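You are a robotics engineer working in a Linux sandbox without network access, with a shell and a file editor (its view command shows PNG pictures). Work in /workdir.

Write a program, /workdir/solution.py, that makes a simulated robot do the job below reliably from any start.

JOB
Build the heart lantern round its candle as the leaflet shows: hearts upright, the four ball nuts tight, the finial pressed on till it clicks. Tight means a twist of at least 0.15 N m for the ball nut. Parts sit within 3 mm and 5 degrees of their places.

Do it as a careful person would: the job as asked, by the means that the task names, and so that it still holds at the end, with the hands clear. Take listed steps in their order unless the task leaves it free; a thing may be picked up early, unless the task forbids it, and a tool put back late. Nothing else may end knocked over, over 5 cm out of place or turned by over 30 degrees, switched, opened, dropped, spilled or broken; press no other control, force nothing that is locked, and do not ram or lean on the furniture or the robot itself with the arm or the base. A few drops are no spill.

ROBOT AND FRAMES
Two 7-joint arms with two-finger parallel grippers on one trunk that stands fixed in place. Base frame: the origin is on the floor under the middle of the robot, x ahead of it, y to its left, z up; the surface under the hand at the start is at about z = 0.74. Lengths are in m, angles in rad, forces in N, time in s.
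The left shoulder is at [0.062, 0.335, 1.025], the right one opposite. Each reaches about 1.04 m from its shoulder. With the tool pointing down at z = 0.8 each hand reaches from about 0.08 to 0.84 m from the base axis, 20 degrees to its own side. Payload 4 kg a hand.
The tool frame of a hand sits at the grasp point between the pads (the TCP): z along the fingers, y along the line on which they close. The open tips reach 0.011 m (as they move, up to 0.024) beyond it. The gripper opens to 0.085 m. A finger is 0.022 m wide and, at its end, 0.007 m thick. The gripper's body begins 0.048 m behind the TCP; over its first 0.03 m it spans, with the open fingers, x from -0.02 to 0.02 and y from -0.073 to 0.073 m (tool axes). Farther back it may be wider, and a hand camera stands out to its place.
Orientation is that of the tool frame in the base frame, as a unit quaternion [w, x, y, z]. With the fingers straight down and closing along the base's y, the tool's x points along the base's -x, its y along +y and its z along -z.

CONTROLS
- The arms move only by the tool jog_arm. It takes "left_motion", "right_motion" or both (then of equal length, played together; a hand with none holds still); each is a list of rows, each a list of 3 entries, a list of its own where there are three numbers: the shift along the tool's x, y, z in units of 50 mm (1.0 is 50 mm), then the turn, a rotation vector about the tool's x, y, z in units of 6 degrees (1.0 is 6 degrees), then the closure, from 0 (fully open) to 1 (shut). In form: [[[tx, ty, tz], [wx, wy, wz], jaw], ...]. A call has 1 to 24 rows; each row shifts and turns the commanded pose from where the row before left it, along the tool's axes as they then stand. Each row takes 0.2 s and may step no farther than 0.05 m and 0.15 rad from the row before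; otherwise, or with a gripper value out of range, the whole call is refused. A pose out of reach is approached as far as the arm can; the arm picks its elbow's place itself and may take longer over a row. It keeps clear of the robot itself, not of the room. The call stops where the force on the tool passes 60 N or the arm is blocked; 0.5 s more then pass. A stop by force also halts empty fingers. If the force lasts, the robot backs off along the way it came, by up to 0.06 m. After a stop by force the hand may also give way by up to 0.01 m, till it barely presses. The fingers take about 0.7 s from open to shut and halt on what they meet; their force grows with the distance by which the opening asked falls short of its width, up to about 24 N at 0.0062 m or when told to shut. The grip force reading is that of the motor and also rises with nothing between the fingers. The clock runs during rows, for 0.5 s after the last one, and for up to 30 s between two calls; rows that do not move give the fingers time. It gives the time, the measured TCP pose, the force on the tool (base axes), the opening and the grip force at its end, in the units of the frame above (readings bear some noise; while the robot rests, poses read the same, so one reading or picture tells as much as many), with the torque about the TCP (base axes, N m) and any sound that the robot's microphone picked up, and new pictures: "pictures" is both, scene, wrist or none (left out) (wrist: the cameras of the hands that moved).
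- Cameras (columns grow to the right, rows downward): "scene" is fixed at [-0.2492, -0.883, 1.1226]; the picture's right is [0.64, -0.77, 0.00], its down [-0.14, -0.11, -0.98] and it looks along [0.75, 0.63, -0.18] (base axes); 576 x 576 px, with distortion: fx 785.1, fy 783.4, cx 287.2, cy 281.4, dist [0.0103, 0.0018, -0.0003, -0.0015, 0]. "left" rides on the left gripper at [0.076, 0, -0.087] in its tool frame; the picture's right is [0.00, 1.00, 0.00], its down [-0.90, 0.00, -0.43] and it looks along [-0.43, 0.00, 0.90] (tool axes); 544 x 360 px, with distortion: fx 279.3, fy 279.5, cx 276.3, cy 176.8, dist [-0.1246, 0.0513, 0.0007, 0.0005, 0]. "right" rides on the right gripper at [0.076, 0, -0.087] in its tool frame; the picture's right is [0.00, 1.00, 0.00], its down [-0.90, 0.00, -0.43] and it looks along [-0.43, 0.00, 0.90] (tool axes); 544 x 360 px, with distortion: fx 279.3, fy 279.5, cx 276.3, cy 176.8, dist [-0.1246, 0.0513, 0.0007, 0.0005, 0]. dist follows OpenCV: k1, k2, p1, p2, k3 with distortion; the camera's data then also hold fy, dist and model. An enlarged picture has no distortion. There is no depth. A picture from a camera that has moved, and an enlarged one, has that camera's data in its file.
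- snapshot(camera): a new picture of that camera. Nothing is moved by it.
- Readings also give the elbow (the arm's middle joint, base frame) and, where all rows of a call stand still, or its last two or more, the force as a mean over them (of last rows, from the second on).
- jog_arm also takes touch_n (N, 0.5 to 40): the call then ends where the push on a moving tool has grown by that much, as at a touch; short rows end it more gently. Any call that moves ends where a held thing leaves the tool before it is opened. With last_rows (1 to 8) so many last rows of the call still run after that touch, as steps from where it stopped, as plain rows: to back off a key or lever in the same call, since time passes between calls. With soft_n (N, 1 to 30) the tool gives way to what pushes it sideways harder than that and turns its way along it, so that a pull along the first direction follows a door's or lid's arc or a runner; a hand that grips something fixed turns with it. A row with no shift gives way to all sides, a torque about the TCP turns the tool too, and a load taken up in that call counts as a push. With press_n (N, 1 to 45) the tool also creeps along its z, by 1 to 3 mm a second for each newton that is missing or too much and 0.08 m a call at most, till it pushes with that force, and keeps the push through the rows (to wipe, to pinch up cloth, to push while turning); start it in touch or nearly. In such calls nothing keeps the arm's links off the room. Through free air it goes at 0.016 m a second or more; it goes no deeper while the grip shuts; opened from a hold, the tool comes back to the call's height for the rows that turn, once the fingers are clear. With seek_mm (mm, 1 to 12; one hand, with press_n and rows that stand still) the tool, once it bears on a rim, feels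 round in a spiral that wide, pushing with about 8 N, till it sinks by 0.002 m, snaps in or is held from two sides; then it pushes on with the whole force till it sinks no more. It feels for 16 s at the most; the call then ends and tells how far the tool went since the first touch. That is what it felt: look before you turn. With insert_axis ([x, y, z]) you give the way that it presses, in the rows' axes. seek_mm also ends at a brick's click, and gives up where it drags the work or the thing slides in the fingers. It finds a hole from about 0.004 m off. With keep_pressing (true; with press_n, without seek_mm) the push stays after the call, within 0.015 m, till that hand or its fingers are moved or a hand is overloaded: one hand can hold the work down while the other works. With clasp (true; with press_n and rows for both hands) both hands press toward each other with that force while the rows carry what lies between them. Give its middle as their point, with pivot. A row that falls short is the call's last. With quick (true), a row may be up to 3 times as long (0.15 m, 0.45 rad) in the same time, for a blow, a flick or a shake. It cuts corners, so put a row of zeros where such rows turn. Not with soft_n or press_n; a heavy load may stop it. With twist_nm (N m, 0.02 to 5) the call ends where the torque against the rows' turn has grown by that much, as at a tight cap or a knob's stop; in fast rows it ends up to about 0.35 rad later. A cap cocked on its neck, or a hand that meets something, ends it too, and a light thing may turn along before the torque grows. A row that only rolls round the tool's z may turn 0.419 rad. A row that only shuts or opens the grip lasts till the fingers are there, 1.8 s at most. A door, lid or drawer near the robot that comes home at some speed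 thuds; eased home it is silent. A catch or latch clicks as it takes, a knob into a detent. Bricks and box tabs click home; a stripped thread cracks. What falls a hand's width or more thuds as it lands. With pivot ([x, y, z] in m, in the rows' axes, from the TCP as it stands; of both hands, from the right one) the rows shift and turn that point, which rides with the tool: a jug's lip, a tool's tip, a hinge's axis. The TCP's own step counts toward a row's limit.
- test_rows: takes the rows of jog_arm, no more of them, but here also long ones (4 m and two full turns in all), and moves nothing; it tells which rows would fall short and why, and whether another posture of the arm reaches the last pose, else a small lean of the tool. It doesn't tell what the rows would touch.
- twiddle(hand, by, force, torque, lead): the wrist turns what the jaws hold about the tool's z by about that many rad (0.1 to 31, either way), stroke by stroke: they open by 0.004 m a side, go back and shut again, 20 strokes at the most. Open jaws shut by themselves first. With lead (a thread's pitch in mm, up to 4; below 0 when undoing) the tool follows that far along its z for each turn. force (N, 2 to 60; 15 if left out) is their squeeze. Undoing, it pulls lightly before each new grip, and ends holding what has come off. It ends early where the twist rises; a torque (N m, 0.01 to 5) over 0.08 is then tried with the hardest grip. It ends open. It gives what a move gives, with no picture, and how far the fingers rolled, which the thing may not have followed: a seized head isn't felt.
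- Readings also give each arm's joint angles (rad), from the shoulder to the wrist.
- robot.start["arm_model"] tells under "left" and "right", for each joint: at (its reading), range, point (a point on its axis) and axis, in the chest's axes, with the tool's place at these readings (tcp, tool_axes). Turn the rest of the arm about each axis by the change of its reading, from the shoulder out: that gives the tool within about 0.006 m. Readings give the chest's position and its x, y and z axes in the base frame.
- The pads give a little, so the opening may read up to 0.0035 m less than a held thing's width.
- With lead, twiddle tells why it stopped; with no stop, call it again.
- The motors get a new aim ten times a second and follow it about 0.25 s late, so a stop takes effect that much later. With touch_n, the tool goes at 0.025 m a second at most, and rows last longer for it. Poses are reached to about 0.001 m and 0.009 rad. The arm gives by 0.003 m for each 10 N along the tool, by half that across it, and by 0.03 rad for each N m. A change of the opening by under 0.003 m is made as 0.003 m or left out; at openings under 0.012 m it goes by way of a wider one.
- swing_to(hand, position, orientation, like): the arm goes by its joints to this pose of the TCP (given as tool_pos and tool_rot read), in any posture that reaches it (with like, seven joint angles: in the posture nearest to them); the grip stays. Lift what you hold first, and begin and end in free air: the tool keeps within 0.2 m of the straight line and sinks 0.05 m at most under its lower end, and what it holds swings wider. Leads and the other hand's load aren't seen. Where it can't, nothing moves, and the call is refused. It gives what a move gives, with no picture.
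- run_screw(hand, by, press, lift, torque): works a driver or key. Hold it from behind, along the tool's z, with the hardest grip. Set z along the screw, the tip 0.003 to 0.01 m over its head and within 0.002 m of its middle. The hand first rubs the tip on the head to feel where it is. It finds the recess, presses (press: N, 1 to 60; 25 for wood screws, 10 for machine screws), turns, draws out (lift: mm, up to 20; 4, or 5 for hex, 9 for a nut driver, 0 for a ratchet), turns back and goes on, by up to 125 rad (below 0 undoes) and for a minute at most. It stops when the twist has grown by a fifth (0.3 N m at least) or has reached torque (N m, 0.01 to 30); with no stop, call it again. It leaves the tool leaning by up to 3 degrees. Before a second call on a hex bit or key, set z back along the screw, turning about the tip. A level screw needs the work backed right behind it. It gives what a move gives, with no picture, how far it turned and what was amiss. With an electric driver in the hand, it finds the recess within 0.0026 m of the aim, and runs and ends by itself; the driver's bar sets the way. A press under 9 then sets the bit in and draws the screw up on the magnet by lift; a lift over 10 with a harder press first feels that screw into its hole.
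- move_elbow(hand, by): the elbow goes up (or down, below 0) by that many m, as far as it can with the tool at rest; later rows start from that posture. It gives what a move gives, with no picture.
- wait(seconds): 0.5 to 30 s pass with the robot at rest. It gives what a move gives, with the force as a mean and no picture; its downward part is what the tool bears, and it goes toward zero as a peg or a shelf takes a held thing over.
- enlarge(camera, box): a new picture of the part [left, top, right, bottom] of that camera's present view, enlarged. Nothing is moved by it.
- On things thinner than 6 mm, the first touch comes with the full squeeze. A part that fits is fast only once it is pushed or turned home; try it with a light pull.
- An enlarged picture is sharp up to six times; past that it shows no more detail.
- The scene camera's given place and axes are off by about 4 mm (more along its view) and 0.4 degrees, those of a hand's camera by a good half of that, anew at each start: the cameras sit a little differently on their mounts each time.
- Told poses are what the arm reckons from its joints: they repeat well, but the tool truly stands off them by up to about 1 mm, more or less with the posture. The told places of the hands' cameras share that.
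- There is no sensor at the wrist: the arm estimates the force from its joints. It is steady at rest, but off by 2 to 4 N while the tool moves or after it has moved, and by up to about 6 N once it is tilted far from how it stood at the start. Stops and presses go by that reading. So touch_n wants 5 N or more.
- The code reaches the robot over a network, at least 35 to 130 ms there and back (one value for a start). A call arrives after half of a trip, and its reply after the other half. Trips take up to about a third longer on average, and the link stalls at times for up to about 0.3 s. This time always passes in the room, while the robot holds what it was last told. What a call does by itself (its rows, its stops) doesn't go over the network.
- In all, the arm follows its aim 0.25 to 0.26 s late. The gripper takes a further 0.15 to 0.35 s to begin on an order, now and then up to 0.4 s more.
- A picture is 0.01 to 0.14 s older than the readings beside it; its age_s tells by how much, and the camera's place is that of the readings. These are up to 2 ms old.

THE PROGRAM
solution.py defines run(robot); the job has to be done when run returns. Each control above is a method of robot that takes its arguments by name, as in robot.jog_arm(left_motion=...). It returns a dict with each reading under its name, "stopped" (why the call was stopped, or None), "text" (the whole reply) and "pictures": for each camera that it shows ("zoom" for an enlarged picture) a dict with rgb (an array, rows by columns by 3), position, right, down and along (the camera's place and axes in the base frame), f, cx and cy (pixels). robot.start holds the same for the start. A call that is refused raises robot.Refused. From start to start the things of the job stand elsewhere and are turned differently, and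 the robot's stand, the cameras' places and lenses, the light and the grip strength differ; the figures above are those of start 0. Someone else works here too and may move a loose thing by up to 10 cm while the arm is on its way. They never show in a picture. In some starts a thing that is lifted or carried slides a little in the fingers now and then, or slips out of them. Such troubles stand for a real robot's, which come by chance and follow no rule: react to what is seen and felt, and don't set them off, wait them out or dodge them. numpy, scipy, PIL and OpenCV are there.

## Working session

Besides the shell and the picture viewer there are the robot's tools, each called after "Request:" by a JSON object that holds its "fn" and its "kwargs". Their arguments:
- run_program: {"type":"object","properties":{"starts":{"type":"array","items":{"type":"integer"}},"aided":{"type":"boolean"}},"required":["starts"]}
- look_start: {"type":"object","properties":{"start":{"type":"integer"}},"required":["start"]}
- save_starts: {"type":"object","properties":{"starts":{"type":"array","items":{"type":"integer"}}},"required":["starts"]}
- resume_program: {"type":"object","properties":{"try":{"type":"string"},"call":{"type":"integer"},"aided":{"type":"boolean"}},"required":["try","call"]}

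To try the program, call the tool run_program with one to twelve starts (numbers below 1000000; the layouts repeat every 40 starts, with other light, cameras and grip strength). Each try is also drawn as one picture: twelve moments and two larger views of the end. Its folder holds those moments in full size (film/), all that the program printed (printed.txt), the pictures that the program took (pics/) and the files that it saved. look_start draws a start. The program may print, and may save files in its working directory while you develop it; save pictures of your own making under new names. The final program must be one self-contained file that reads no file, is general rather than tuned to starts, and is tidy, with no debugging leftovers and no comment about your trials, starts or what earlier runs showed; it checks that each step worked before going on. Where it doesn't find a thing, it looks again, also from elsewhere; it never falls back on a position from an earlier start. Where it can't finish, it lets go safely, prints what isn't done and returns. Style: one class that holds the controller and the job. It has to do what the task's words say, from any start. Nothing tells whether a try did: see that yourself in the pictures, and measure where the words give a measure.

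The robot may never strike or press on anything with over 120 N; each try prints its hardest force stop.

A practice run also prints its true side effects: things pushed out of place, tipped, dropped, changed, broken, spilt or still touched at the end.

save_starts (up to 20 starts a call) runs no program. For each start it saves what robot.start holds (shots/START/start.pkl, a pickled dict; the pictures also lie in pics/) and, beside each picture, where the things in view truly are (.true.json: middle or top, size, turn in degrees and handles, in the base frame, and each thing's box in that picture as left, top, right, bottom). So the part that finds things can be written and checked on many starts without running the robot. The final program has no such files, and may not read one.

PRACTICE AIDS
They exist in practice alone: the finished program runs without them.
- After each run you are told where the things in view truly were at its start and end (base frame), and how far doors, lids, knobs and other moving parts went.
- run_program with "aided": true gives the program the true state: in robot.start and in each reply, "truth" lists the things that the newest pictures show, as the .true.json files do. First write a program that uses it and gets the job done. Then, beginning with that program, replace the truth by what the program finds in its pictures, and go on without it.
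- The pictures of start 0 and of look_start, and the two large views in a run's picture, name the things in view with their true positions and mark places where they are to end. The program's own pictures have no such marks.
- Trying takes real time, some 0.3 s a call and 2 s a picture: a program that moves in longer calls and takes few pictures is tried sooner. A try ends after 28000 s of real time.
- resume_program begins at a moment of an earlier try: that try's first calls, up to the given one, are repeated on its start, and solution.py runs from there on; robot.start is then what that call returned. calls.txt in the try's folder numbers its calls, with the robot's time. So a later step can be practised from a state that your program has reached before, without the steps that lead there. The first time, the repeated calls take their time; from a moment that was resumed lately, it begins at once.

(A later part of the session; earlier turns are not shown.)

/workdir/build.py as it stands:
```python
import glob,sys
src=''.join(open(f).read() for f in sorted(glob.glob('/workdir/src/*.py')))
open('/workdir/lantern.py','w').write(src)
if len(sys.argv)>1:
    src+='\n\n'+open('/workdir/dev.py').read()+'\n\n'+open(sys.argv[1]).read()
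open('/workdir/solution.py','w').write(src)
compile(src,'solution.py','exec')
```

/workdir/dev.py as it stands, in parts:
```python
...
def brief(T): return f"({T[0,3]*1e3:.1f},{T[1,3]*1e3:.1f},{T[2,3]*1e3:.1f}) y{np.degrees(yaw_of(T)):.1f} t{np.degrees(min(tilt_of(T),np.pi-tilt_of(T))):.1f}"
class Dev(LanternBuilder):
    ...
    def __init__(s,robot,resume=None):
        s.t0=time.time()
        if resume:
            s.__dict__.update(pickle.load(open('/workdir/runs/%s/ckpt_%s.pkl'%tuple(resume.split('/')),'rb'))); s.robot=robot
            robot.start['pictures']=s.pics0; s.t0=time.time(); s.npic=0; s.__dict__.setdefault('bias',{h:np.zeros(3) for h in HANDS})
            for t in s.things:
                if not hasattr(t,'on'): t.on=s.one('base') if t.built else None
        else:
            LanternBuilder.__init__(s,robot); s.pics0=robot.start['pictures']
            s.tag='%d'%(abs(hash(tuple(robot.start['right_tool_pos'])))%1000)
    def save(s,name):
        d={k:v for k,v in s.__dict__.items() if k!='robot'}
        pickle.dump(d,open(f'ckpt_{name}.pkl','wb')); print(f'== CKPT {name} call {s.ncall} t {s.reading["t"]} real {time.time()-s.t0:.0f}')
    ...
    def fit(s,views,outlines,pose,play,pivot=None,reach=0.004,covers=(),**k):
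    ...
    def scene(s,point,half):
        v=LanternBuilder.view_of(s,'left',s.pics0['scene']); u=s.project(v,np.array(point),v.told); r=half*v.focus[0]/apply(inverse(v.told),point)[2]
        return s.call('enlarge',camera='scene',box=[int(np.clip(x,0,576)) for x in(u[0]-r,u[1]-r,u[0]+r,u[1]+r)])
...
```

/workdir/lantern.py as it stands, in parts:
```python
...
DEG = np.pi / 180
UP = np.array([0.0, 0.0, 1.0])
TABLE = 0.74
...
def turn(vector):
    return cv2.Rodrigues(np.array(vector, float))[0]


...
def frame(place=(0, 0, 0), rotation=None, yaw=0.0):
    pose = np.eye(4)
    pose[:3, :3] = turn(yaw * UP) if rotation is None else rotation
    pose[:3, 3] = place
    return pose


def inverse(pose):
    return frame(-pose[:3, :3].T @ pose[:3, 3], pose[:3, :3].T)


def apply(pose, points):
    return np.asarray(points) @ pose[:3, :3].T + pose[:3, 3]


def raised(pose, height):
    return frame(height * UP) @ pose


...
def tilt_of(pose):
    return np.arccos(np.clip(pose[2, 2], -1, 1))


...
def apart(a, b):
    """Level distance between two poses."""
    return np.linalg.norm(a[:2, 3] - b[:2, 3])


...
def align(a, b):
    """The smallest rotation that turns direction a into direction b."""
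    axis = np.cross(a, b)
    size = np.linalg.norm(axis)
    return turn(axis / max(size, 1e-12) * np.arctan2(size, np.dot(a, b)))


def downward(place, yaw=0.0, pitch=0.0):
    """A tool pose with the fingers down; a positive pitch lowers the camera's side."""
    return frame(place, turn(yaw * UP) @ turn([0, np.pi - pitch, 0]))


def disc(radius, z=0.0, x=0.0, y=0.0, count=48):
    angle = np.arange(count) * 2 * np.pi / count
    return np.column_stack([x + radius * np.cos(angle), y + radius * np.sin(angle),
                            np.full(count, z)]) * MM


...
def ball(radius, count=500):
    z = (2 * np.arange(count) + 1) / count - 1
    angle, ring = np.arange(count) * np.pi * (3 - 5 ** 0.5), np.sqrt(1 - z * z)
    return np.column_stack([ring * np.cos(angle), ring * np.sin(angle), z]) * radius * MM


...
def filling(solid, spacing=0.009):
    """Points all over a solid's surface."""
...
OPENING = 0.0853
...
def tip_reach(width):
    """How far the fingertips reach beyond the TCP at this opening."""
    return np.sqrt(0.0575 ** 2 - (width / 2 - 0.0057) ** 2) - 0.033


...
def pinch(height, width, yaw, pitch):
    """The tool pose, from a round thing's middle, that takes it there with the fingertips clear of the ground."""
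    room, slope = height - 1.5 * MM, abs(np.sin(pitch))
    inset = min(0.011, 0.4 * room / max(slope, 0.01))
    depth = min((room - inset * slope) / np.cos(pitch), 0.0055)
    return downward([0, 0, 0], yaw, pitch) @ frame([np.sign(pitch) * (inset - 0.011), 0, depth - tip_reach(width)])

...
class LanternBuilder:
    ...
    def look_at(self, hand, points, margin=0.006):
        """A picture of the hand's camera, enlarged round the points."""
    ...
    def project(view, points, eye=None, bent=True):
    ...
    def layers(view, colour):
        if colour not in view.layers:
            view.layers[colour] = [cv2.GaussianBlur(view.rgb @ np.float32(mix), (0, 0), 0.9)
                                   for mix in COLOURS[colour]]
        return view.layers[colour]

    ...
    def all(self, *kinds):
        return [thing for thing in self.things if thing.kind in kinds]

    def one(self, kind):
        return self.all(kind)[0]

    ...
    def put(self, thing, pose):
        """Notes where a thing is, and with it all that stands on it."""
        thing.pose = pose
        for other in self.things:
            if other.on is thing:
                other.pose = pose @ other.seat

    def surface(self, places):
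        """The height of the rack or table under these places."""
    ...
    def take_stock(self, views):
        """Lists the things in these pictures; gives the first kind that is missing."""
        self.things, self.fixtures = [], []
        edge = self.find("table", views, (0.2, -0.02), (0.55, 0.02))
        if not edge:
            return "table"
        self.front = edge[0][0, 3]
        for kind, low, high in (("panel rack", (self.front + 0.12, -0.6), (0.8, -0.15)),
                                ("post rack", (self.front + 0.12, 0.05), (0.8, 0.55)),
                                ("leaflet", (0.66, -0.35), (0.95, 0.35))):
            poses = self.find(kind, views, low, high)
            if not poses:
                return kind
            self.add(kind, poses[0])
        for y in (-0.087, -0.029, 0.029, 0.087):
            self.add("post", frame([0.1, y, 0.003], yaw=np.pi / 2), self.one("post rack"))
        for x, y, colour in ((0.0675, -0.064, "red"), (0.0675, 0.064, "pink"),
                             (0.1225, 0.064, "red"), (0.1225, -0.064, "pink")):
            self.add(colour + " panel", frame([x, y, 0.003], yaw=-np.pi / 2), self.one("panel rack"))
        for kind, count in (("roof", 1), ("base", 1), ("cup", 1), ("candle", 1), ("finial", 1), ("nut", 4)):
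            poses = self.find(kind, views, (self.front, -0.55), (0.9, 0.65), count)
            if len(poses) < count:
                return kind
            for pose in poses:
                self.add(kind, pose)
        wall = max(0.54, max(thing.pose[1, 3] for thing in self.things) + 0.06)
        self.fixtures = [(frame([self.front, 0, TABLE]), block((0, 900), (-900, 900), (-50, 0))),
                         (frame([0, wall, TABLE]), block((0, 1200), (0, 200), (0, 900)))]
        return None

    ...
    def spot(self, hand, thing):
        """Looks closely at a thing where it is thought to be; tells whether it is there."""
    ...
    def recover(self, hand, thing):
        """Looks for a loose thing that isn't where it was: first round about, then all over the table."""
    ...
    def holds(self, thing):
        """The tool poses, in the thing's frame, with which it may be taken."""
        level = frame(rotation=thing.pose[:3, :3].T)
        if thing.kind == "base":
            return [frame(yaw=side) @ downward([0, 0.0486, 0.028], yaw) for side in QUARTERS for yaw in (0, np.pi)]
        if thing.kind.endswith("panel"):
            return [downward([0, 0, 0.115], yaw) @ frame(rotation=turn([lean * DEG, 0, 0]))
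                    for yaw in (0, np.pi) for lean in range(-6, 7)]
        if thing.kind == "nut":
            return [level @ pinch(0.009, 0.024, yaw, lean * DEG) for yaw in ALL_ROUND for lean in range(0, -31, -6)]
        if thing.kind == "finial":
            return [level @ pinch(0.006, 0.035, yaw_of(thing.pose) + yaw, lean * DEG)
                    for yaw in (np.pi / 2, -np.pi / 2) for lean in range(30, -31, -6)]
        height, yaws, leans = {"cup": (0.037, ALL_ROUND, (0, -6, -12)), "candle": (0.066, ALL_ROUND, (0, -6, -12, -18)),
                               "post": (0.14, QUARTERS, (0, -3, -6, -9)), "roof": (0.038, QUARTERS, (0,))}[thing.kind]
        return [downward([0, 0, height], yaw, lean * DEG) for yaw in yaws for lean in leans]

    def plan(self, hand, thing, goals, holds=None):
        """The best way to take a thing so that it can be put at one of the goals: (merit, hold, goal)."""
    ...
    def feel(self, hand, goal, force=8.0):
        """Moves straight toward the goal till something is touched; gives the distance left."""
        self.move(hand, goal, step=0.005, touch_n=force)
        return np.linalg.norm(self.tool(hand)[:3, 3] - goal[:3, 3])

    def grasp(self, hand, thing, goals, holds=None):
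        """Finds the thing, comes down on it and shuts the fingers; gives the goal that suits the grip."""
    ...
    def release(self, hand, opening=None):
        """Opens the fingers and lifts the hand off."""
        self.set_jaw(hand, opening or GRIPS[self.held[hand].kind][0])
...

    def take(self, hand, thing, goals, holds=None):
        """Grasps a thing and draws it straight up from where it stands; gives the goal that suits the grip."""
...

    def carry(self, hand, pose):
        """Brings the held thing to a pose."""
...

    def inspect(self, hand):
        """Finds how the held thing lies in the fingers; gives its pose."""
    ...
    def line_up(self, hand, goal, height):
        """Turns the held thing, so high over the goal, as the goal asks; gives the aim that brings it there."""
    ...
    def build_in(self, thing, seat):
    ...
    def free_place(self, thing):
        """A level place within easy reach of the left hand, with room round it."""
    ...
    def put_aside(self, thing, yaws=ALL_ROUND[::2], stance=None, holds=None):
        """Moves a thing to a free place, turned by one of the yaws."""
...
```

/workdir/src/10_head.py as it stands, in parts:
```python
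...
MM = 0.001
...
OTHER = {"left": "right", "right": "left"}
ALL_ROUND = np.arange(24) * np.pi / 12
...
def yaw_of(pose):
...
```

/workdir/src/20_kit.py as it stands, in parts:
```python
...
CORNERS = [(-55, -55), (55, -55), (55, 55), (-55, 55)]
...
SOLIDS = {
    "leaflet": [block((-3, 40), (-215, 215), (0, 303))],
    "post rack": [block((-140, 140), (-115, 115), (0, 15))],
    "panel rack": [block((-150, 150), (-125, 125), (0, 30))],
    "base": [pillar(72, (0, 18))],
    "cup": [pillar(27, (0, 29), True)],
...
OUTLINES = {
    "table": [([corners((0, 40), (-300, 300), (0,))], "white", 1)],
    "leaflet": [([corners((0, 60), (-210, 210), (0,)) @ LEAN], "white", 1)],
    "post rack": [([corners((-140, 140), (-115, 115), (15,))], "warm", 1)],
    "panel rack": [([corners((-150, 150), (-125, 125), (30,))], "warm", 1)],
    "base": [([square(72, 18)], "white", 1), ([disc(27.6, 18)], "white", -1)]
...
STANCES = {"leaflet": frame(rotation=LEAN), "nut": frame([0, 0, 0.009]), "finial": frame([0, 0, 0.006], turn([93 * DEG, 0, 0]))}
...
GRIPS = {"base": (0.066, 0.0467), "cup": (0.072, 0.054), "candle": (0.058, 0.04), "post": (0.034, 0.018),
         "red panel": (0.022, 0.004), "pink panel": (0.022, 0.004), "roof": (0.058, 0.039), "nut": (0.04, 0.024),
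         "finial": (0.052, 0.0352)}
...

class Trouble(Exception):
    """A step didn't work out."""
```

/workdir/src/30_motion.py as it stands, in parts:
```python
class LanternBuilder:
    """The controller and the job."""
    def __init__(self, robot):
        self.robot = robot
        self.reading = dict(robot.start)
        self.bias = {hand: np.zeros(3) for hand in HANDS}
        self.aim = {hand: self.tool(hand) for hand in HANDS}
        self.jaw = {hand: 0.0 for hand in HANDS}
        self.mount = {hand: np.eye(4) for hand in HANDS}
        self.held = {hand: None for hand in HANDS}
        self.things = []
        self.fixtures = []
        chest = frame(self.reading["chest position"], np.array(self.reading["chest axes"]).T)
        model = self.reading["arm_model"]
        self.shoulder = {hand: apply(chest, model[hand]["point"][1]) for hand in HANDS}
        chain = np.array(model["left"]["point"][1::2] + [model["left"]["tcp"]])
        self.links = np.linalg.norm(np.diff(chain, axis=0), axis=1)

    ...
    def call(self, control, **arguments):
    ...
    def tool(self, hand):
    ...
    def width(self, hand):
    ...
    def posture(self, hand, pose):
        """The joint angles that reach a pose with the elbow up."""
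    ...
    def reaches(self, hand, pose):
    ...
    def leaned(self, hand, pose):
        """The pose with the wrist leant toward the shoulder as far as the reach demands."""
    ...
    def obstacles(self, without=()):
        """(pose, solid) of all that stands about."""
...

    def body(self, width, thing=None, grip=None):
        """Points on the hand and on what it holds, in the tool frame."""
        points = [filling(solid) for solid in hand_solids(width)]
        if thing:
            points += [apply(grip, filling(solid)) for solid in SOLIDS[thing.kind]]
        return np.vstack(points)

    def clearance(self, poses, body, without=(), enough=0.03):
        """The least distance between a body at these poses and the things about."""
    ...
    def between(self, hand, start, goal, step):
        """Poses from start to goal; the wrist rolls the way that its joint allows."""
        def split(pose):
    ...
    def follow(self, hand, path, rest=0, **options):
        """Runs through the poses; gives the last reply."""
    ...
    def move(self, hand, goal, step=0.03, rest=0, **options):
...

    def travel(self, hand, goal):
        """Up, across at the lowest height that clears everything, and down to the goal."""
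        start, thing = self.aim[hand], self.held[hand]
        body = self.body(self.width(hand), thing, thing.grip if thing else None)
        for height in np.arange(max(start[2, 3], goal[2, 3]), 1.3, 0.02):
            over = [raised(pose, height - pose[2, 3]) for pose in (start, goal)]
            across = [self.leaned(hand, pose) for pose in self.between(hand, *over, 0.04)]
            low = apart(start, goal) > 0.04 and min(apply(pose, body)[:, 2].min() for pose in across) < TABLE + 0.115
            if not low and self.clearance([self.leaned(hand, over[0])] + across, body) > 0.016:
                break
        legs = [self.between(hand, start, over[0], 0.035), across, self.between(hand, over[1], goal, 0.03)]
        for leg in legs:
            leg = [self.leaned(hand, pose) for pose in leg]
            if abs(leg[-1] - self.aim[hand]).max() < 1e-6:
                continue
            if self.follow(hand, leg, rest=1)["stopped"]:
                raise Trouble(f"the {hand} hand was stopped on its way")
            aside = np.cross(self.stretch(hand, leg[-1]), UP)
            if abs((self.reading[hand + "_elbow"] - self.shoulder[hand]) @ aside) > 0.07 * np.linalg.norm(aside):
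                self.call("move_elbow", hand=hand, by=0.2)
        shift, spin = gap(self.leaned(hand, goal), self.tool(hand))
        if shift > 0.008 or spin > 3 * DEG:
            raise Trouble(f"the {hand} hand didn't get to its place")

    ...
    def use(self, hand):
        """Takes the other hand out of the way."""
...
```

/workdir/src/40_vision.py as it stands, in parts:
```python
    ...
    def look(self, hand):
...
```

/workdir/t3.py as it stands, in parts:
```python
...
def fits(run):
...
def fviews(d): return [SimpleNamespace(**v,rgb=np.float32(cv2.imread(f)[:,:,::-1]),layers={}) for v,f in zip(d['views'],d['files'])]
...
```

Request:
{"fn": "run_program", "kwargs": {"starts": [7,9,10,11], "aided": true}}

```text
start 7: the program crashed; ended at 121 s after 69 calls; force stops 0; side effects: none; picture: runs/019_start7/film.png
truly, at the start (base frame, m): lantern base middle [0.645, 0.076, 0.749], turned -1.0 degrees; corner post middle [0.726, 0.449, 0.821], turned -89.0 degrees; red heart panel middle [0.738, -0.191, 0.807], turned -91.0 degrees; corner post middle [0.727, 0.391, 0.821], turned -89.0 degrees; pink heart panel middle [0.735, -0.319, 0.807], turned -91.0 degrees; corner post middle [0.728, 0.333, 0.821], turned -89.0 degrees; red heart panel middle [0.68, -0.317, 0.807], turned -91.0 degrees; corner post middle [0.729, 0.275, 0.821], turned -89.0 degrees; pink heart panel middle [0.683, -0.189, 0.807], turned -91.0 degrees; gold candle cup middle [0.633, 0.36, 0.769], turned -89.0 degrees; battery pillar candle middle [0.631, 0.44, 0.799], turned -89.0 degrees; lantern roof middle [0.549, -0.25, 0.787], turned -91.0 degrees; ball nut middle [0.56, 0.509, 0.751], turned -13.0 degrees; ball nut middle [0.494, 0.376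, 0.766], turned -33.0 degrees; ball nut middle [0.577, 0.436, 0.766], turned 143.0 degrees; ball nut middle [0.45, 0.305, 0.751], turned 74.0 degrees
truly, at the end (base frame, m): lantern base middle [0.645, 0.076, 0.749], turned -1.0 degrees; corner post middle [0.726, 0.449, 0.821], turned -89.0 degrees; red heart panel middle [0.738, -0.191, 0.807], turned -91.0 degrees; corner post middle [0.727, 0.391, 0.821], turned -89.0 degrees; pink heart panel middle [0.735, -0.319, 0.807], turned -91.0 degrees; corner post middle [0.728, 0.333, 0.821], turned -89.0 degrees; red heart panel middle [0.68, -0.317, 0.807], turned -91.0 degrees; corner post middle [0.729, 0.275, 0.821], turned -89.0 degrees; pink heart panel middle [0.683, -0.189, 0.807], turned -91.0 degrees; gold candle cup middle [0.633, 0.36, 0.769], turned -89.0 degrees; battery pillar candle middle [0.631, 0.44, 0.799], turned -89.0 degrees; lantern roof middle [0.549, -0.25, 0.787], turned -91.0 degrees; ball nut middle [0.56, 0.509, 0.751], turned -13.0 degrees; ball nut middle [0.494, 0.376, 0.766], turned -33.0 degrees; ball nut middle [0.577, 0.436, 0.766], turned 143.0 degrees; ball nut middle [0.45, 0.305, 0.751], turned 74.0 degrees
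== CKPT survey call 49 t 79.0 real 136
finial (492.0,-23.0,746.0) y160.0 t87.0
  fit5 run #63 (493.1,375.5,764.4) y0.0 t0.0 d [-2.3 -1.1  0.4] q0.99
NUT height 9.4 [([0.494, 0.376, 0.766], -33.0, 0)]
  #64 t110 l  (494.8,376.2,1250.7) y125.9 t0.0 F [0.4, 0.5, -2.2] Mz 0.11 w85.1 q0.0,-2.1   {'left hand out of reach, approached as far as the arm can': 'row 13 (row 13: joint 6 at its end (1 is at the shoulder); short by 0.011 m and 0.0 rad)'}
  #65 t111 l  (494.9,376.0,1252.7) y125.4 t0.8 F [0.0, -0.5, -1.6] Mz 0.07 w85.1 q0.0,-2.1   {'left hand out of reach, approached as far as the arm can': 'row 1 (row 1: joint 6 at its end (1 is at the shoulder); short by 0.042 m and 0.122 rad)'}
  #66 t112 l  (487.4,366.5,1251.5) y107.0 t0.5 F [0.0, 0.3, -0.8] Mz 0.08 w85.1 q0.1,-1.8   {'left hand out of reach, approached as far as the arm can': 'row 3 (row 3: joint 6 at its end (1 is at the shoulder); short by 0.002 m and 0.07 rad)'}
  #67 t116 l  (536.6,463.1,1256.9) y-150.7 t9.5 F [0.1, 0.8, -0.5] Mz -0.15 w85.1 q1.2,-3.1   {'left hand out of reach, approached as far as the arm can': 'row 13 (row 13: joint 6, 7 at its end (1 is at the shoulder); short by 0.007 m and 0.105 rad)'}
Traceback (most recent call last):
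  File "solution.py", line 1131, in run
    s.travel(h,raised(frame(nut.pose[:3,3])@downward([0,0,0],az+np.pi+y),.07))
    ~~~~~~~~^^^^^^^^^^^^^^^^^^^^^^^^^^^^^^^^^^^^^^^^^^^^^^^^^^^^^^^^^^^^^^^^^^
  File "solution.py", line 457, in travel
    raise Trouble(f"the {hand} hand didn't get to its place")
<run_path>.Trouble: the left hand didn't get to its place

start 9: the program ran to its end; ended at 223 s after 120 calls; force stops 0; side effects: none; picture: runs/019_start9/film.png
truly, at the start (base frame, m): lantern base middle [0.551, -0.117, 0.749], turned 104.0 degrees; corner post middle [0.645, 0.287, 0.821], turned -90.0 degrees; red heart panel middle [0.691, -0.359, 0.807], turned -91.0 degrees; corner post middle [0.645, 0.229, 0.821], turned -90.0 degrees; pink heart panel middle [0.688, -0.487, 0.807], turned -91.0 degrees; corner post middle [0.645, 0.171, 0.821], turned -90.0 degrees; red heart panel middle [0.633, -0.486, 0.807], turned -91.0 degrees; corner post middle [0.645, 0.113, 0.821], turned -90.0 degrees; pink heart panel middle [0.636, -0.358, 0.807], turned -91.0 degrees; gold candle cup middle [0.55, 0.2, 0.769], turned -90.0 degrees; battery pillar candle middle [0.429, 0.033, 0.784], turned 157.0 degrees; lantern roof middle [0.502, -0.419, 0.787], turned -91.0 degrees; ball nut middle [0.727, 0.12, 0.751], turned 64.0 degrees; ball nut middle [0.579, 0.346, 0.751], turned -128.0 degrees; ball nut middle [0.671, 0.059, 0.751], turned -44.0 degrees; ball nut middle [0.386, 0.179, 0.751], turned 60.0 degrees
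truly, at the end (base frame, m): lantern base middle [0.551, -0.117, 0.749], turned 104.0 degrees; corner post middle [0.645, 0.287, 0.821], turned -90.0 degrees; red heart panel middle [0.691, -0.359, 0.807], turned -91.0 degrees; corner post middle [0.645, 0.229, 0.821], turned -90.0 degrees; pink heart panel middle [0.688, -0.487, 0.807], turned -91.0 degrees; corner post middle [0.645, 0.191, 0.821], turned -90.0 degrees; red heart panel middle [0.633, -0.486, 0.807], turned -91.0 degrees; corner post middle [0.653, 0.135, 0.822], turned -89.0 degrees; pink heart panel middle [0.636, -0.358, 0.807], turned -91.0 degrees; gold candle cup middle [0.55, 0.2, 0.769], turned -90.0 degrees; battery pillar candle middle [0.429, 0.033, 0.784], turned 157.0 degrees; lantern roof middle [0.502, -0.419, 0.787], turned -91.0 degrees; ball nut middle [0.727, 0.12, 0.751], turned 64.0 degrees; ball nut middle [0.579, 0.346, 0.751], turned -128.0 degrees; ball nut middle [0.671, 0.059, 0.751], turned -44.0 degrees; ball nut middle [0.386, 0.179, 0.751], turned 60.0 degrees
== CKPT survey call 49 t 84.0 real 142
finial (522.0,23.0,746.0) y-70.0 t87.0
  fit5 run #64 (578.8,345.8,749.2) y0.0 t0.0 d [-1.2  2.8  0.2] q1.00
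NUT height 9.2 [([0.579, 0.346, 0.751], -128.0, 0)]
  fit6 run #77 (728.2,119.8,750.9) y0.0 t0.0 d [0.2 2.8 1.9] q0.96
NUT height 10.9 [([0.727, 0.12, 0.751], 64.0, 126)]
  fit7 run #91 (386.0,179.0,749.6) y0.0 t0.0 d [-2.   2.   0.6] q0.99
NUT height 9.6 [([0.386, 0.179, 0.751], 60.0, 0)]
  fit8 run #104 (671.3,59.1,749.1) y0.0 t0.0 d [1.3 2.1 0.1] q0.99
NUT height 9.1 [([0.671, 0.059, 0.751], -44.0, 0)]
== CKPT nuts call 104 t 198.7 real 311
  fit9 spot #108 (520.4,25.8,746.0) y-70.6 t87.0 d [0.4 0.5 0. ] q0.79
  fit10 inspect #116 (451.3,270.0,777.6) y0.3 t87.9 d [0.  0.5 1.1] q0.79
  #118 t220 l  (451.8,268.6,780.2) y89.6 t0.8 F [-0.4, 0.0, 1.5] Mz -0.04 w35.2 q0.1,-1.6 {'touch_n': 5} STOP 3: touch 
== CKPT finial call 120 t 222.5 real 362

start 10: the program crashed; ended at 226 s after 131 calls; force stops 0; side effects: none; picture: runs/019_start10/film.png
truly, at the start (base frame, m): lantern base middle [0.67, -0.092, 0.749], turned 94.0 degrees; corner post middle [0.717, 0.357, 0.821], turned -94.0 degrees; red heart panel middle [0.784, -0.323, 0.807], turned -90.0 degrees; corner post middle [0.713, 0.299, 0.821], turned -94.0 degrees; pink heart panel middle [0.783, -0.451, 0.807], turned -90.0 degrees; corner post middle [0.709, 0.241, 0.821], turned -94.0 degrees; red heart panel middle [0.728, -0.45, 0.807], turned -90.0 degrees; corner post middle [0.704, 0.183, 0.821], turned -94.0 degrees; pink heart panel middle [0.729, -0.322, 0.807], turned -90.0 degrees; gold candle cup middle [0.616, 0.277, 0.769], turned -94.0 degrees; battery pillar candle middle [0.622, 0.357, 0.799], turned -94.0 degrees; lantern roof middle [0.596, -0.386, 0.787], turned -90.0 degrees; ball nut middle [0.512, 0.03, 0.751], turned 121.0 degrees; ball nut middle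 [0.746, 0.112, 0.751], turned -149.0 degrees; ball nut middle [0.806, 0.354, 0.751], turned -107.0 degrees; ball nut middle [0.505, 0.429, 0.751], turned 88.0 degrees
truly, at the end (base frame, m): lantern base middle [0.67, -0.092, 0.749], turned 94.0 degrees; corner post middle [0.717, 0.357, 0.821], turned -94.0 degrees; red heart panel middle [0.784, -0.323, 0.807], turned -90.0 degrees; corner post middle [0.713, 0.299, 0.821], turned -94.0 degrees; pink heart panel middle [0.783, -0.451, 0.807], turned -90.0 degrees; corner post middle [0.709, 0.241, 0.821], turned -94.0 degrees; red heart panel middle [0.728, -0.45, 0.807], turned -90.0 degrees; corner post middle [0.704, 0.183, 0.821], turned -94.0 degrees; pink heart panel middle [0.729, -0.322, 0.807], turned -90.0 degrees; gold candle cup middle [0.616, 0.277, 0.769], turned -94.0 degrees; battery pillar candle middle [0.622, 0.357, 0.799], turned -94.0 degrees; lantern roof middle [0.596, -0.386, 0.787], turned -90.0 degrees; ball nut middle [0.512, 0.03, 0.751], turned 121.0 degrees; ball nut middle [0.528, 0.298, 0.766], turned -120.0 degrees; ball nut middle [0.517, 0.219, 0.766], turned -138.0 degrees; ball nut middle [0.505, 0.429, 0.751], turned 88.0 degrees
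== CKPT survey call 49 t 82.3 real 139
finial (662.0,93.0,746.0) y150.0 t87.0
  fit5 spot #54 (805.6,355.5,749.0) y0.0 t0.0 d [ 0.4 -0.1  0. ] q1.00
  fit6 inspect #62 (516.9,219.2,780.0) y-29.8 t0.2 d [-0.1 -0.9  0.4] q0.85
  #64 t108 l  (516.4,220.3,781.6) y-14.8 t6.4 F [0.2, 0.1, 0.5] Mz 0.14 w23.2 q-0.1,-0.1 {'touch_n': 5} STOP 3: touch 
  fit7 run #78 (517.5,219.9,764.6) y-30.0 t0.0 d [ 0.5 -0.1  0.6] q1.00
NUT height 9.6 [([0.517, 0.219, 0.766], -138.0, 0)]
  fit8 spot #82 (745.5,113.4,749.0) y0.0 t0.0 d [ 0.3 -0.3  0. ] q1.00
  fit9 inspect #90 (527.1,299.1,779.3) y29.9 t0.0 d [ 0.2 -0.7 -0.1] q0.74
  #92 t154 l  (525.3,299.4,782.2) y-0.1 t6.0 F [-1.6, 1.2, 0.9] Mz 0.1 w23.5 q-0.1,-0.2 {'touch_n': 5} STOP 3: touch 
  fit10 run #105 (527.8,299.8,764.6) y30.0 t0.0 d [ 0.8 -0.2  0.6] q0.93
NUT height 9.6 [([0.528, 0.298, 0.766], -120.0, 0)]
  fit11 run #119 (512.4,31.2,749.8) y0.0 t0.0 d [ 0.4 -1.8  0.8] q0.95
NUT height 9.8 [([0.512, 0.03, 0.751], 121.0, 0)]
  #128 t221 l  (504.0,433.4,1242.8) y12.2 t0.1 F [0.1, 0.5, -0.9] Mz 0.04 w40.5 q0.0,0.0   {'left hand out of reach, approached as far as the arm can': 'row 13 (row 13: joint 6 at its end (1 is at the shoulder); short by 0.022 m and 0.0 rad)'}
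  #129 t222 l  (504.0,432.6,1252.2) y13.6 t1.5 F [-0.1, -0.1, 0.3] Mz 0.01 w40.5 q-0.1,-0.0   {'left hand out of reach, approached as far as the arm can': 'row 1 (row 1: joint 6 at its end (1 is at the shoulder); short by 0.019 m and 0.052 rad)'}
  #130 t224 l  (502.8,432.6,1255.3) y33.7 t2.4 F [-1.1, 1.1, 0.9] Mz 0.19 w40.5 q-0.1,-0.4   {'left hand out of reach, approached as far as the arm can': 'row 3 (row 3: joint 6 at its end (1 is at the shoulder); short by 0.001 m and 0.07 rad)'}
Traceback (most recent call last):
  File "solution.py", line 1131, in run
    s.travel(h,raised(frame(nut.pose[:3,3])@downward([0,0,0],az+np.pi+y),.07))
    ~~~~~~~~^^^^^^^^^^^^^^^^^^^^^^^^^^^^^^^^^^^^^^^^^^^^^^^^^^^^^^^^^^^^^^^^^^
  File "solution.py", line 457, in travel
    raise Trouble(f"the {hand} hand didn't get to its place")
<run_path>.Trouble: the left hand didn't get to its place

start 11: the program ran to its end; ended at 242 s after 137 calls; force stops 0; side effects: none; picture: runs/019_start11/film.png
truly, at the start (base frame, m): lantern base middle [0.57, -0.121, 0.749], turned -77.0 degrees; corner post middle [0.712, 0.335, 0.821], turned -85.0 degrees; red heart panel middle [0.77, -0.296, 0.807], turned -83.0 degrees; corner post middle [0.717, 0.277, 0.821], turned -85.0 degrees; pink heart panel middle [0.785, -0.423, 0.807], turned -83.0 degrees; corner post middle [0.722, 0.219, 0.821], turned -85.0 degrees; red heart panel middle [0.731, -0.43, 0.807], turned -83.0 degrees; corner post middle [0.727, 0.162, 0.821], turned -85.0 degrees; pink heart panel middle [0.715, -0.303, 0.807], turned -83.0 degrees; gold candle cup middle [0.625, 0.24, 0.769], turned -85.0 degrees; battery pillar candle middle [0.618, 0.32, 0.799], turned -85.0 degrees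; lantern roof middle [0.592, -0.383, 0.787], turned -83.0 degrees; ball nut middle [0.642, 0.415, 0.751], turned -20.0 degrees; ball nut middle [0.809, 0.191, 0.751], turned -96.0 degrees; ball nut middle [0.668, 0.388, 0.75], turned -137.0 degrees; ball nut middle [0.499, 0.051, 0.751], turned 155.0 degrees
truly, at the end (base frame, m): lantern base middle [0.57, -0.121, 0.749], turned -77.0 degrees; corner post middle [0.712, 0.335, 0.821], turned -85.0 degrees; red heart panel middle [0.77, -0.296, 0.807], turned -83.0 degrees; corner post middle [0.717, 0.277, 0.821], turned -85.0 degrees; pink heart panel middle [0.785, -0.423, 0.807], turned -83.0 degrees; corner post middle [0.722, 0.219, 0.821], turned -85.0 degrees; red heart panel middle [0.731, -0.43, 0.807], turned -83.0 degrees; corner post middle [0.727, 0.162, 0.821], turned -85.0 degrees; pink heart panel middle [0.715, -0.303, 0.807], turned -83.0 degrees; gold candle cup middle [0.625, 0.24, 0.769], turned -85.0 degrees; battery pillar candle middle [0.618, 0.32, 0.799], turned -85.0 degrees; lantern roof middle [0.592, -0.383, 0.787], turned -83.0 degrees; ball nut middle [0.642, 0.415, 0.751], turned -20.0 degrees; ball nut middle [0.528, 0.28, 0.766], turned -6.0 degrees; ball nut middle [0.668, 0.388, 0.75], turned -137.0 degrees; ball nut middle [0.499, 0.051, 0.751], turned 155.0 degrees
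== CKPT survey call 49 t 80.7 real 141
finial (740.0,-69.0,746.0) y-30.0 t87.0
  fit5 run #63 (642.8,415.8,750.1) y0.0 t0.0 d [-3.2  0.8  1.1] q0.90
NUT height 10.1 [([0.642, 0.415, 0.751], -20.0, 0)]
  fit6 spot #68 (809.1,191.6,749.0) y0.0 t0.0 d [ 0.  -0.4  0. ] q1.00
  fit7 inspect #76 (528.9,280.2,778.8) y89.8 t0.2 d [-0.1 -0.4 -0.5] q0.91
  #78 t134 l  (524.7,277.8,782.9) y29.7 t18.3 F [-0.8, 2.0, 3.6] Mz -0.13 w23.8 q0.2,-1.1 {'touch_n': 5} STOP 3: touch 
  fit8 run #92 (529.5,280.3,765.1) y90.0 t0.0 d [0.5 0.3 1.1] q0.92
NUT height 10.1 [([0.528, 0.28, 0.766], -6.0, 0)]
  fit9 run #107 (669.2,389.1,751.9) y0.0 t0.0 d [-4.8  0.1  2.9] q0.94
NUT height 11.9 [([0.668, 0.388, 0.75], -137.0, 164)]
  fit10 run #120 (500.4,51.6,749.8) y0.0 t0.0 d [-1.6  2.6  0.8] q0.98
NUT height 9.8 [([0.499, 0.051, 0.751], 155.0, 0)]
== CKPT nuts call 120 t 213.6 real 351
  fit11 spot #125 (735.9,-68.2,746.0) y-25.9 t87.0 d [0.5 0.2 0. ] q0.79
  fit12 inspect #133 (539.1,169.5,776.9) y0.5 t87.9 d [0.9 0.2 0.7] q0.79
  #135 t239 r  (538.1,166.8,781.3) y89.9 t6.2 F [-0.1, -0.5, 2.6] Mz 0.13 w35.1 q-0.2,0.7 {'touch_n': 5} STOP 3: touch 
== CKPT finial call 137 t 241.5 real 407
```

```bash
cd /workdir && python3 - <<'EOF'
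from t3 import *
import subprocess
F=[]
for run,n in (('019_start9',6),('019_start11',9),('019_start9',5)):
    F+=fits(run)[n]['files']
F+=fits('019_start9')[9]['files']+fits('019_start9')[10]['files']+['runs/019_start9/film/'+sorted(__import__('os').listdir('runs/019_start9/film'))[-1]]
subprocess.run(['python3','mont.py','v/a.png','3','0.75']+F)
EOF
```

```text
(no output)
```

View /workdir/v/a.png

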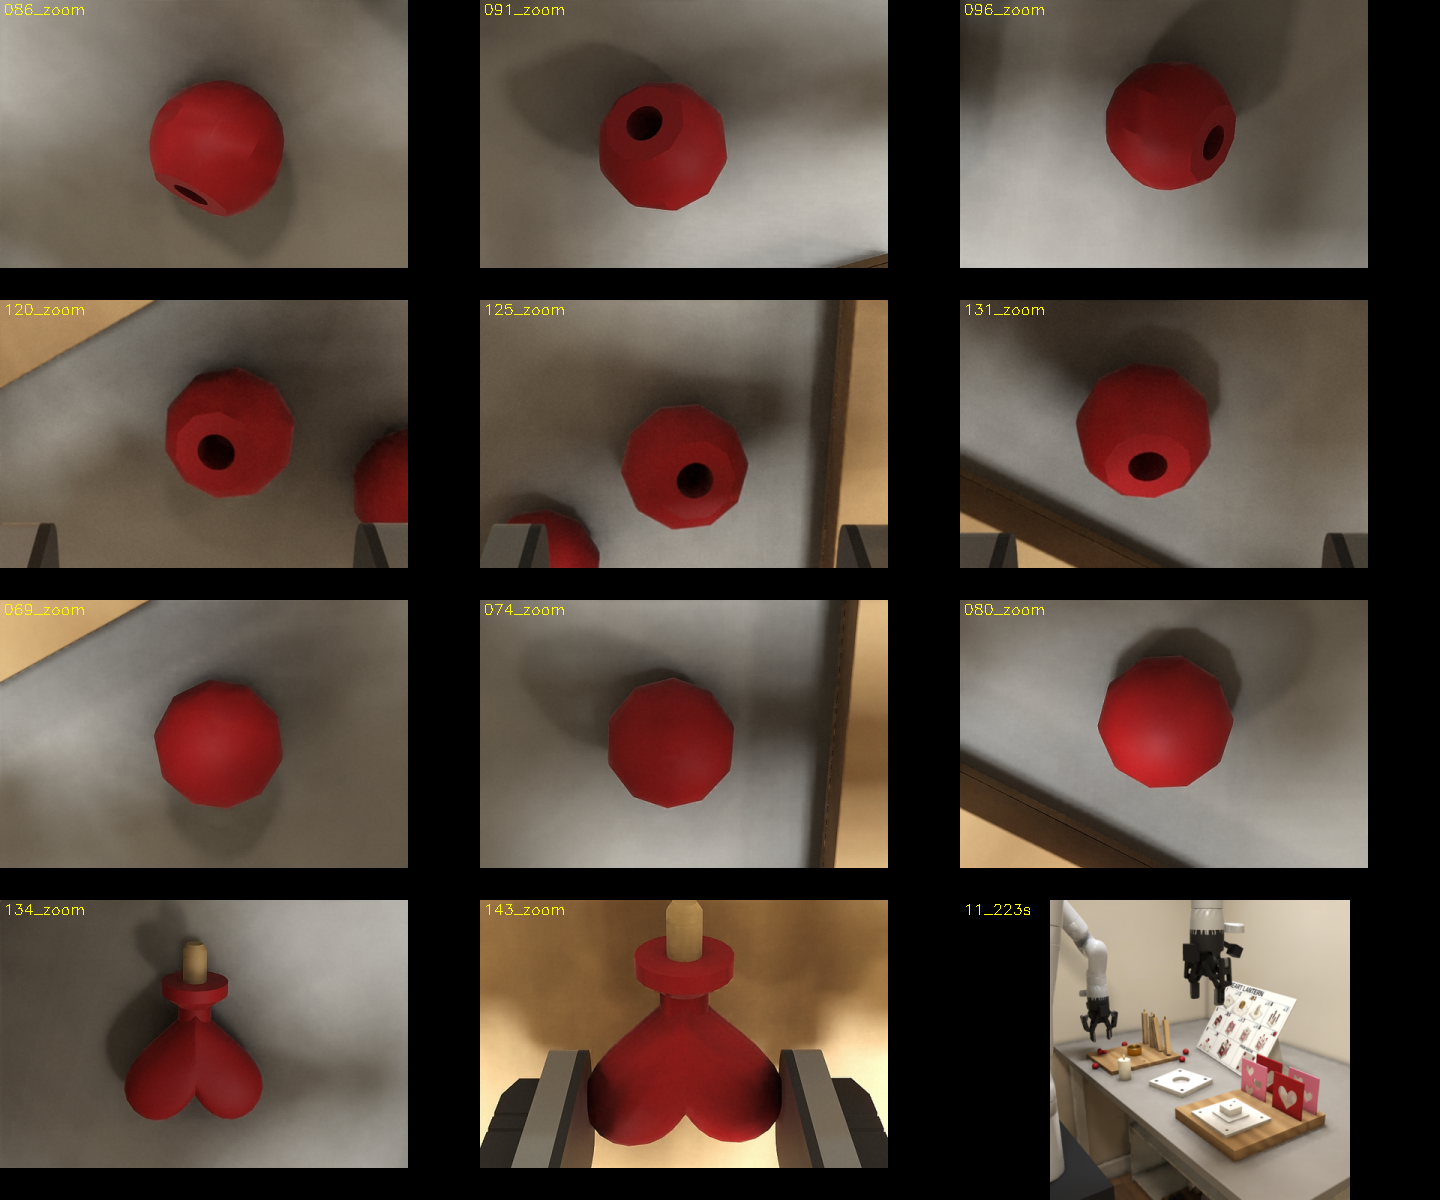

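```bash
cd /workdir && python3 - <<'EOF'
def sub(f,a,b):
    s=open(f).read(); assert s.count(a)==1,(f,a,s.count(a)); open(f,'w').write(s.replace(a,b))
s=open('src/30_motion.py').read()
a=s.index('    def travel('); b=s.index('        for leg in legs:')
s=s[:a]+'''    def route(self, hand, start, goal, body):
        """Poses from over the start to over the goal, off the wall and at the lowest height that clears everything."""
        for height in np.arange(max(start[2, 3], goal[2, 3]), 1.2, 0.02):
            over = [raised(pose, height - pose[2, 3]) for pose in (start, goal)]
            across = [self.leaned(hand, pose) for pose in over[:1] + self.between(hand, *over, 0.04)]
            across = [frame([0, min(0, self.wall - 0.02 - apply(pose, body)[:, 1].max()), 0]) @ pose for pose in across]
            low = apart(start, goal) > 0.04 and min(apply(pose, body)[:, 2].min() for pose in across) < TABLE + 0.115
            if not low and self.clearance(across, body) > 0.016:
                return over, across[1:]
        raise Trouble(f"there is no free way for the {hand} hand")

    def travel(self, hand, goal):
        """Up, across and down to the goal."""
        start, thing = self.aim[hand], self.held[hand]
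        over, across = self.route(hand, start, goal, self.body(self.width(hand), thing))
        legs = [self.between(hand, start, over[0], 0.035), across, over[1:] + self.between(hand, over[1], goal, 0.03)]
'''+s[b:]
s=s.replace('''    def body(self, width, thing=None, grip=None):''','''    def body(self, width, thing=None):''').replace("apply(grip, filling(solid))","apply(thing.grip, filling(solid))")
s=s.replace('''        self.fixtures = []
''','''        self.fixtures = []
        self.wall = np.inf
''')
open('src/30_motion.py','w').write(s)
sub('src/50_find.py','''        wall = max(0.54''','''        self.wall = max(0.54''')
sub('src/50_find.py','''frame([0, wall, TABLE])''','''frame([0, self.wall, TABLE])''')
sub('dev.py',"""            for t in s.things:
""","""            s.wall=s.fixtures[1][0][1,3]
            for t in s.things:
""")
EOF
cat > src/80_top.py <<'EOF'

    # ------------------------------------------------------------ the nuts

    def round_views(self, nut):
        """Three tool poses round a nut from which the left hand sees it; none if there is no room for them."""
        place = nut.pose[:3, 3] + 0.07 * UP
        way = place - self.shoulder["left"]
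        poses = [downward(place, np.arctan2(way[1], way[0]) + np.pi + swing) for swing in (-2.1, 0, 2.1)]
        if all(self.reaches("left", pose) for pose in poses) and self.clearance(poses, self.body(0.04), [nut]) > 0.02:
            return poses
        return []

    def find_hole(self, views, middle):
        """The direction in which a nut's hole faces, or None if none of the pictures shows it."""
        ways, sums, counts = ball(1000, 1500), 0, 0
        rings = np.array([[(disc(radius, 9, count=8)) @ align(UP, way).T for radius in (1.6, 5.2)] for way in ways])
        for view in views:
            sight = view.eye[:3, 3] - middle
            facing = ways @ sight > 0.3 * np.linalg.norm(sight)
            pixels = self.project(view, middle + rings)
            red = map_coordinates(self.layers(view, "any")[0], pixels.T[::-1], order=1, mode="nearest").T
            sums += facing * (1 - red[:, 0].mean(1) / np.maximum(np.quantile(red[:, 1], 0.2, axis=1), 1))
            counts += facing
        darkness = sums / np.maximum(counts, 1) + 0.03 * counts
        return ways[darkness.argmax()] if darkness.max() > 0.42 else None

    def examine(self, nut):
        """Looks at a nut from three sides and notes how it lies; gives the height of its middle."""
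        for _ in range(4):
            if not self.round_views(nut):
                self.put_aside(nut)
            self.use("left")
            self.jaw["left"], views = 1 - GRIPS["nut"][0] / OPENING, []
            for pose in self.round_views(nut):
                self.travel("left", pose)
                if not views and not self.spot("left", nut):
                    break
                views.append(self.look_at("left", apply(nut.pose, ball(16, 30))))
            if views:
                pose, share = self.fit(views, OUTLINES["nut"], frame(nut.pose[:3, 3]), (3, 3, 3, 0, 0, 0), reach=0.005,
                                       covers=self.obstacles([nut]))
                if share > 0.65:
                    middle, ground = pose[:3, 3], self.surface(pose[:3, 3])
                    hole = self.find_hole(views, middle)
                    lie = STANCES["nut"] if hole is None else frame(yaw=np.arctan2(hole[1], hole[0])) @ tipped(
                        np.arccos(-hole[2]))
                    nut.pose = frame([*middle[:2], ground]) @ lie
                    return middle[2] - ground
            self.recover("left", nut)
        raise Trouble("a nut couldn't be looked at")

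    def tumble(self, nut):
        """Rolls a nut in the fingers by up to 85 degrees toward standing on its flat."""
        tilt = tilt_of(nut.pose)
        step = min(tilt - 95 * DEG if tilt > 105 * DEG else tilt, 85 * DEG)
        hold = inverse(frame(rotation=tipped(tilt)[:3, :3])) @ downward([0, 0, 0], np.pi, -0.65 * step)
        holds = [hold @ frame([0.002, 0, 0.0045 - tip_reach(0.024)])]
        goals = [self.free_place(nut) @ tipped(tilt - step)]
        if self.plan("left", nut, goals, holds)[0] < -2.2:
            self.put_aside(nut, [0], tipped(tilt))
        self.put_aside(nut, [0], tipped(tilt - step), holds)

    def stand_up(self, nut):
        """Brings a nut to stand on its flat, where the left hand can take it from straight above."""
        for attempt in range(6):
            height = self.examine(nut)
            if attempt == 0 and tilt_of(nut.pose) < DEG and height > 0.0106:
                nut.pose = frame([*nut.pose[:2, 3], self.surface(nut.pose[:3, 3])]) @ tipped(80 * DEG)
            if tilt_of(nut.pose) < DEG:
                return
            self.tumble(nut)
        raise Trouble("a nut couldn't be stood on its flat")
EOF
python3 - <<'EOF'
def sub(f,a,b):
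    s=open(f).read(); assert s.count(a)==1,(f,a,s.count(a)); open(f,'w').write(s.replace(a,b))
sub('src/20_kit.py','''class Trouble(''','''def tipped(tilt):
    """The pose of a nut that lies on its side, its hole toward +x."""
    return frame([0, 0, 0.0113], turn([0, -tilt, 0]))


class Trouble(''')
sub('src/60_handle.py','''return [level @ pinch(0.009, 0.024, yaw''','''height = 0.009 if tilt_of(thing.pose) < 10 * DEG else 0.011
            return [level @ pinch(height, 0.024, yaw''')
EOF
python3 build.py; cat > t6.py <<'EOF'
from t3 import *
import lantern,inspect
src=inspect.getsource(LanternBuilder.find_hole)
import textwrap
exec(textwrap.dedent(src).replace("return ways[darkness.argmax()] if darkness.max() > 0.42 else None","return ways[darkness.argmax()],darkness.max()"))
for run in ('019_start7','019_start9','019_start10','019_start11'):
    for n,d in fits(run).items():
        if len(d['views'])==3:
            w,k=find_hole(S,fviews(d),d['out'][0][:3,3]); print(run,n,'%.2f tilt %.0f az %.0f'%(k,np.arccos(-w[2])/DEG,np.arctan2(w[1],w[0])/DEG))
EOF
python3 t6.py
```

```text
019_start7 5 0.03 tilt 141 az 110
019_start9 5 0.00 tilt 2 az 0
019_start9 6 0.81 tilt 126 az 4
019_start9 7 0.02 tilt 138 az -87
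019_start9 8 0.04 tilt 135 az -83
019_start10 7 0.02 tilt 132 az -110
019_start10 10 0.01 tilt 130 az -98
019_start10 11 0.02 tilt 135 az -115
019_start11 5 0.03 tilt 158 az -106
019_start11 8 0.00 tilt 138 az -107
019_start11 9 0.92 tilt 167 az -26
019_start11 10 0.02 tilt 139 az -120
```

```bash
cd /workdir && cat >> src/80_top.py <<'EOF'

    def twist(self, hand, by, torque):
        """Turns the nut between the fingers; gives how far, and whether the twist rose to the torque."""
        reply = self.call("twiddle", hand=hand, by=by, force=15, torque=torque, lead=1.0)
        self.aim[hand], self.jaw[hand] = self.tool(hand), 1 - self.width(hand) / OPENING
        return reply.get("fingers rolled", 0), "rose to the torque" in (reply["stopped"] or "")

    def measure(self, hand, name, pose):
        """Finds a stud or the finial's socket in a close picture."""
        view = self.look_at(hand, apply(pose, np.vstack(OUTLINES[name][-1][0])))
        covers = [(view.tool @ self.held[hand].grip, solid) for solid in SOLIDS[self.held[hand].kind]]
        pose, share = self.fit([view], OUTLINES[name], pose, (2, 2, 0, 0, 0, 0), reach=0.003, covers=covers)
        if share < 0.5:
            raise Trouble(f"the {name} isn't where it should be")
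        return pose

    def fit_nut(self, corner):
        """Sets a nut on a stud and runs it down to the roof."""
        base, hand = self.one("base"), "left"
        nut = min((nut for nut in self.all("nut") if not nut.built), key=lambda nut: apart(nut.pose, base.pose))
        self.stand_up(nut)
        seat = frame([*np.array(CORNERS[corner]) * MM, 0.165])
        goals = [base.pose @ seat @ frame(yaw=yaw) for yaw in ALL_ROUND]
        self.take(hand, nut, goals, [inverse(frame(rotation=nut.pose[:3, :3])) @ pinch(0.009, 0.024, yaw, 0)
                                     for yaw in ALL_ROUND])
        goal = min(goals, key=lambda goal: abs(self.posture(hand, goal @ inverse(nut.grip))[6] + 1.2))
        self.carry(hand, raised(goal, 0.033))
        self.sight(hand)
        goal[:3, 3] = self.measure(hand, "stud", raised(base.pose @ seat, -0.009))[:3, 3] + 0.009 * UP
        for _ in range(4):
            home = self.line_up(hand, goal, 0.02)
            self.move(hand, raised(home, 0.011), step=0.005)
            self.feel(hand, raised(home, -0.003), 5)
            if apart(self.inspect(hand), goal) < 0.001 and 0.003 < (self.tool(hand) - home)[2, 3] < 0.008:
                break
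            self.move(hand, raised(home, 0.02), step=0.005)
        else:
            raise Trouble("a nut couldn't be set on its stud")
        turned, down = 0, False
        for _ in range(8):
            rolled, rose = self.twist(hand, min(48 - turned, 31), 0.06)
            turned += rolled
            down = rose and turned > 25
            if down or turned > 47:
                break
        self.release(hand)
        if not down:
            nut.pose = frame([*goal[:2, 3], TABLE]) @ STANCES["nut"]
            raise Trouble("a nut didn't run down its stud")
        self.build_in(nut, seat)

    def tighten(self, corner):
        """Tightens a nut while the other hand holds the lantern by the opposite one."""
        nut, opposite = (min(self.all("nut"), key=lambda nut: np.linalg.norm(nut.seat[:2, 3] / MM - CORNERS[k]))
                         for k in (corner, corner - 2))
        hand = "left" if nut.pose[1, 3] > opposite.pose[1, 3] else "right"
        helper, outward = OTHER[hand], np.pi / 2 if hand == "left" else -np.pi / 2
        self.use(helper)
        self.grasp(helper, opposite, [opposite.pose], [pinch(0.009, 0.024, outward + swing, 25 * DEG)
                                                       for swing in (0, -0.3, 0.3)])
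        self.grasp(hand, nut, [nut.pose], [pinch(0.009, 0.024, yaw, 0) for yaw in ALL_ROUND])
        tight = any(self.twist(hand, 1.5, torque)[1] for torque in (0.22, 0.22, 0.19, 0.17))
        self.release(hand)
        self.release(helper)
        if not tight:
            raise Trouble("a nut didn't come tight")

    # ------------------------------------------------------------ the finial

    def set_finial(self):
        """Takes the finial by its lobes, turns its peg down and stands it in the roof's socket."""
        base, roof, finial, hand = self.one("base"), self.one("roof"), self.one("finial"), "left"
        self.use(hand)
        self.travel(hand, downward(roof.pose[:3, 3] + [-0.02, 0, 0.15], np.pi))
        self.sight(hand)
        seats = [frame([0, 0, 0.212], yaw=yaw) for yaw in (0, np.pi)]
        goals = [base.pose @ seat for seat in seats]
        holds = [frame(rotation=STANCES["finial"][:3, :3].T) @ pinch(0.006, 0.035, np.pi / 2, lean * DEG)
                 for lean in (0, 6)]
        if self.plan(hand, finial, goals, holds)[0] < -0.5:
            self.put_aside(finial, [np.pi / 2])
        goal = self.take(hand, finial, goals, holds)
        self.carry(hand, raised(goal, 0.025))
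        goal[:2, 3] = self.measure(hand, "socket", roof.pose)[:2, 3]
        home = self.line_up(hand, goal, 0.025)
        return home, goal
EOF
cat > x_b.py <<'EOF'
def run(robot):
    s=Dev(robot,'017_start1/seated'); s.verbose='fit'
    h='left'; base=s.one('base'); roof=s.one('roof'); f=s.one('finial')
    roof.seat[2,3]=.148; s.build_in(s.held[h],frame([-.055,-.055,.165])); s.put(base,base.pose)
    s.release(h); print(brief(f.pose))
    home,goal=s.set_finial(); s.verbose=True
    s.save('over'); top=roof.pose[:3,3]+.05*UP
    s.move(h,raised(home,.013),step=.005); s.scene(top,.05); s.look(h)
    s.feel(h,raised(home,-.006),6); print('above home %.1f'%((s.tool(h)-home)[2,3]*1e3)); s.scene(top,.05); s.inspect(h)
    s.feel(h,raised(home,-.008),8); print('above home %.1f'%((s.tool(h)-home)[2,3]*1e3)); s.scene(top,.05); s.inspect(h)
    s.save('in')
    s.release(h); s.scene(top,.05)
    s.build_in(f,inverse(base.pose)@raised(goal,.004))
    s.jaw[h]=1; 
    s.travel(h,downward(goal[:3,3]+.07*UP,np.pi+yaw_of(base.pose))); s.spot(h,f)
    s.save('press')
    s.feel(h,downward(goal[:3,3]+.028*UP,np.pi+yaw_of(base.pose)),6); print('top above goal %.1f'%((s.tool(h)-goal)[2,3]*1e3-24.2)); s.scene(top,.05)
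    for force in (12,20,30):
        r=s.follow(h,[s.aim[h]],rest=10,press_n=force); s.scene(top,.05)
        if 'click' in r['text']: print([l for l in r['text'].split('\n') if 'click' in l]); break
    s.move(h,raised(s.aim[h],.05)); s.scene(top,.05)
EOF
python3 build.py x_b.py
```

```text
(no output)
```

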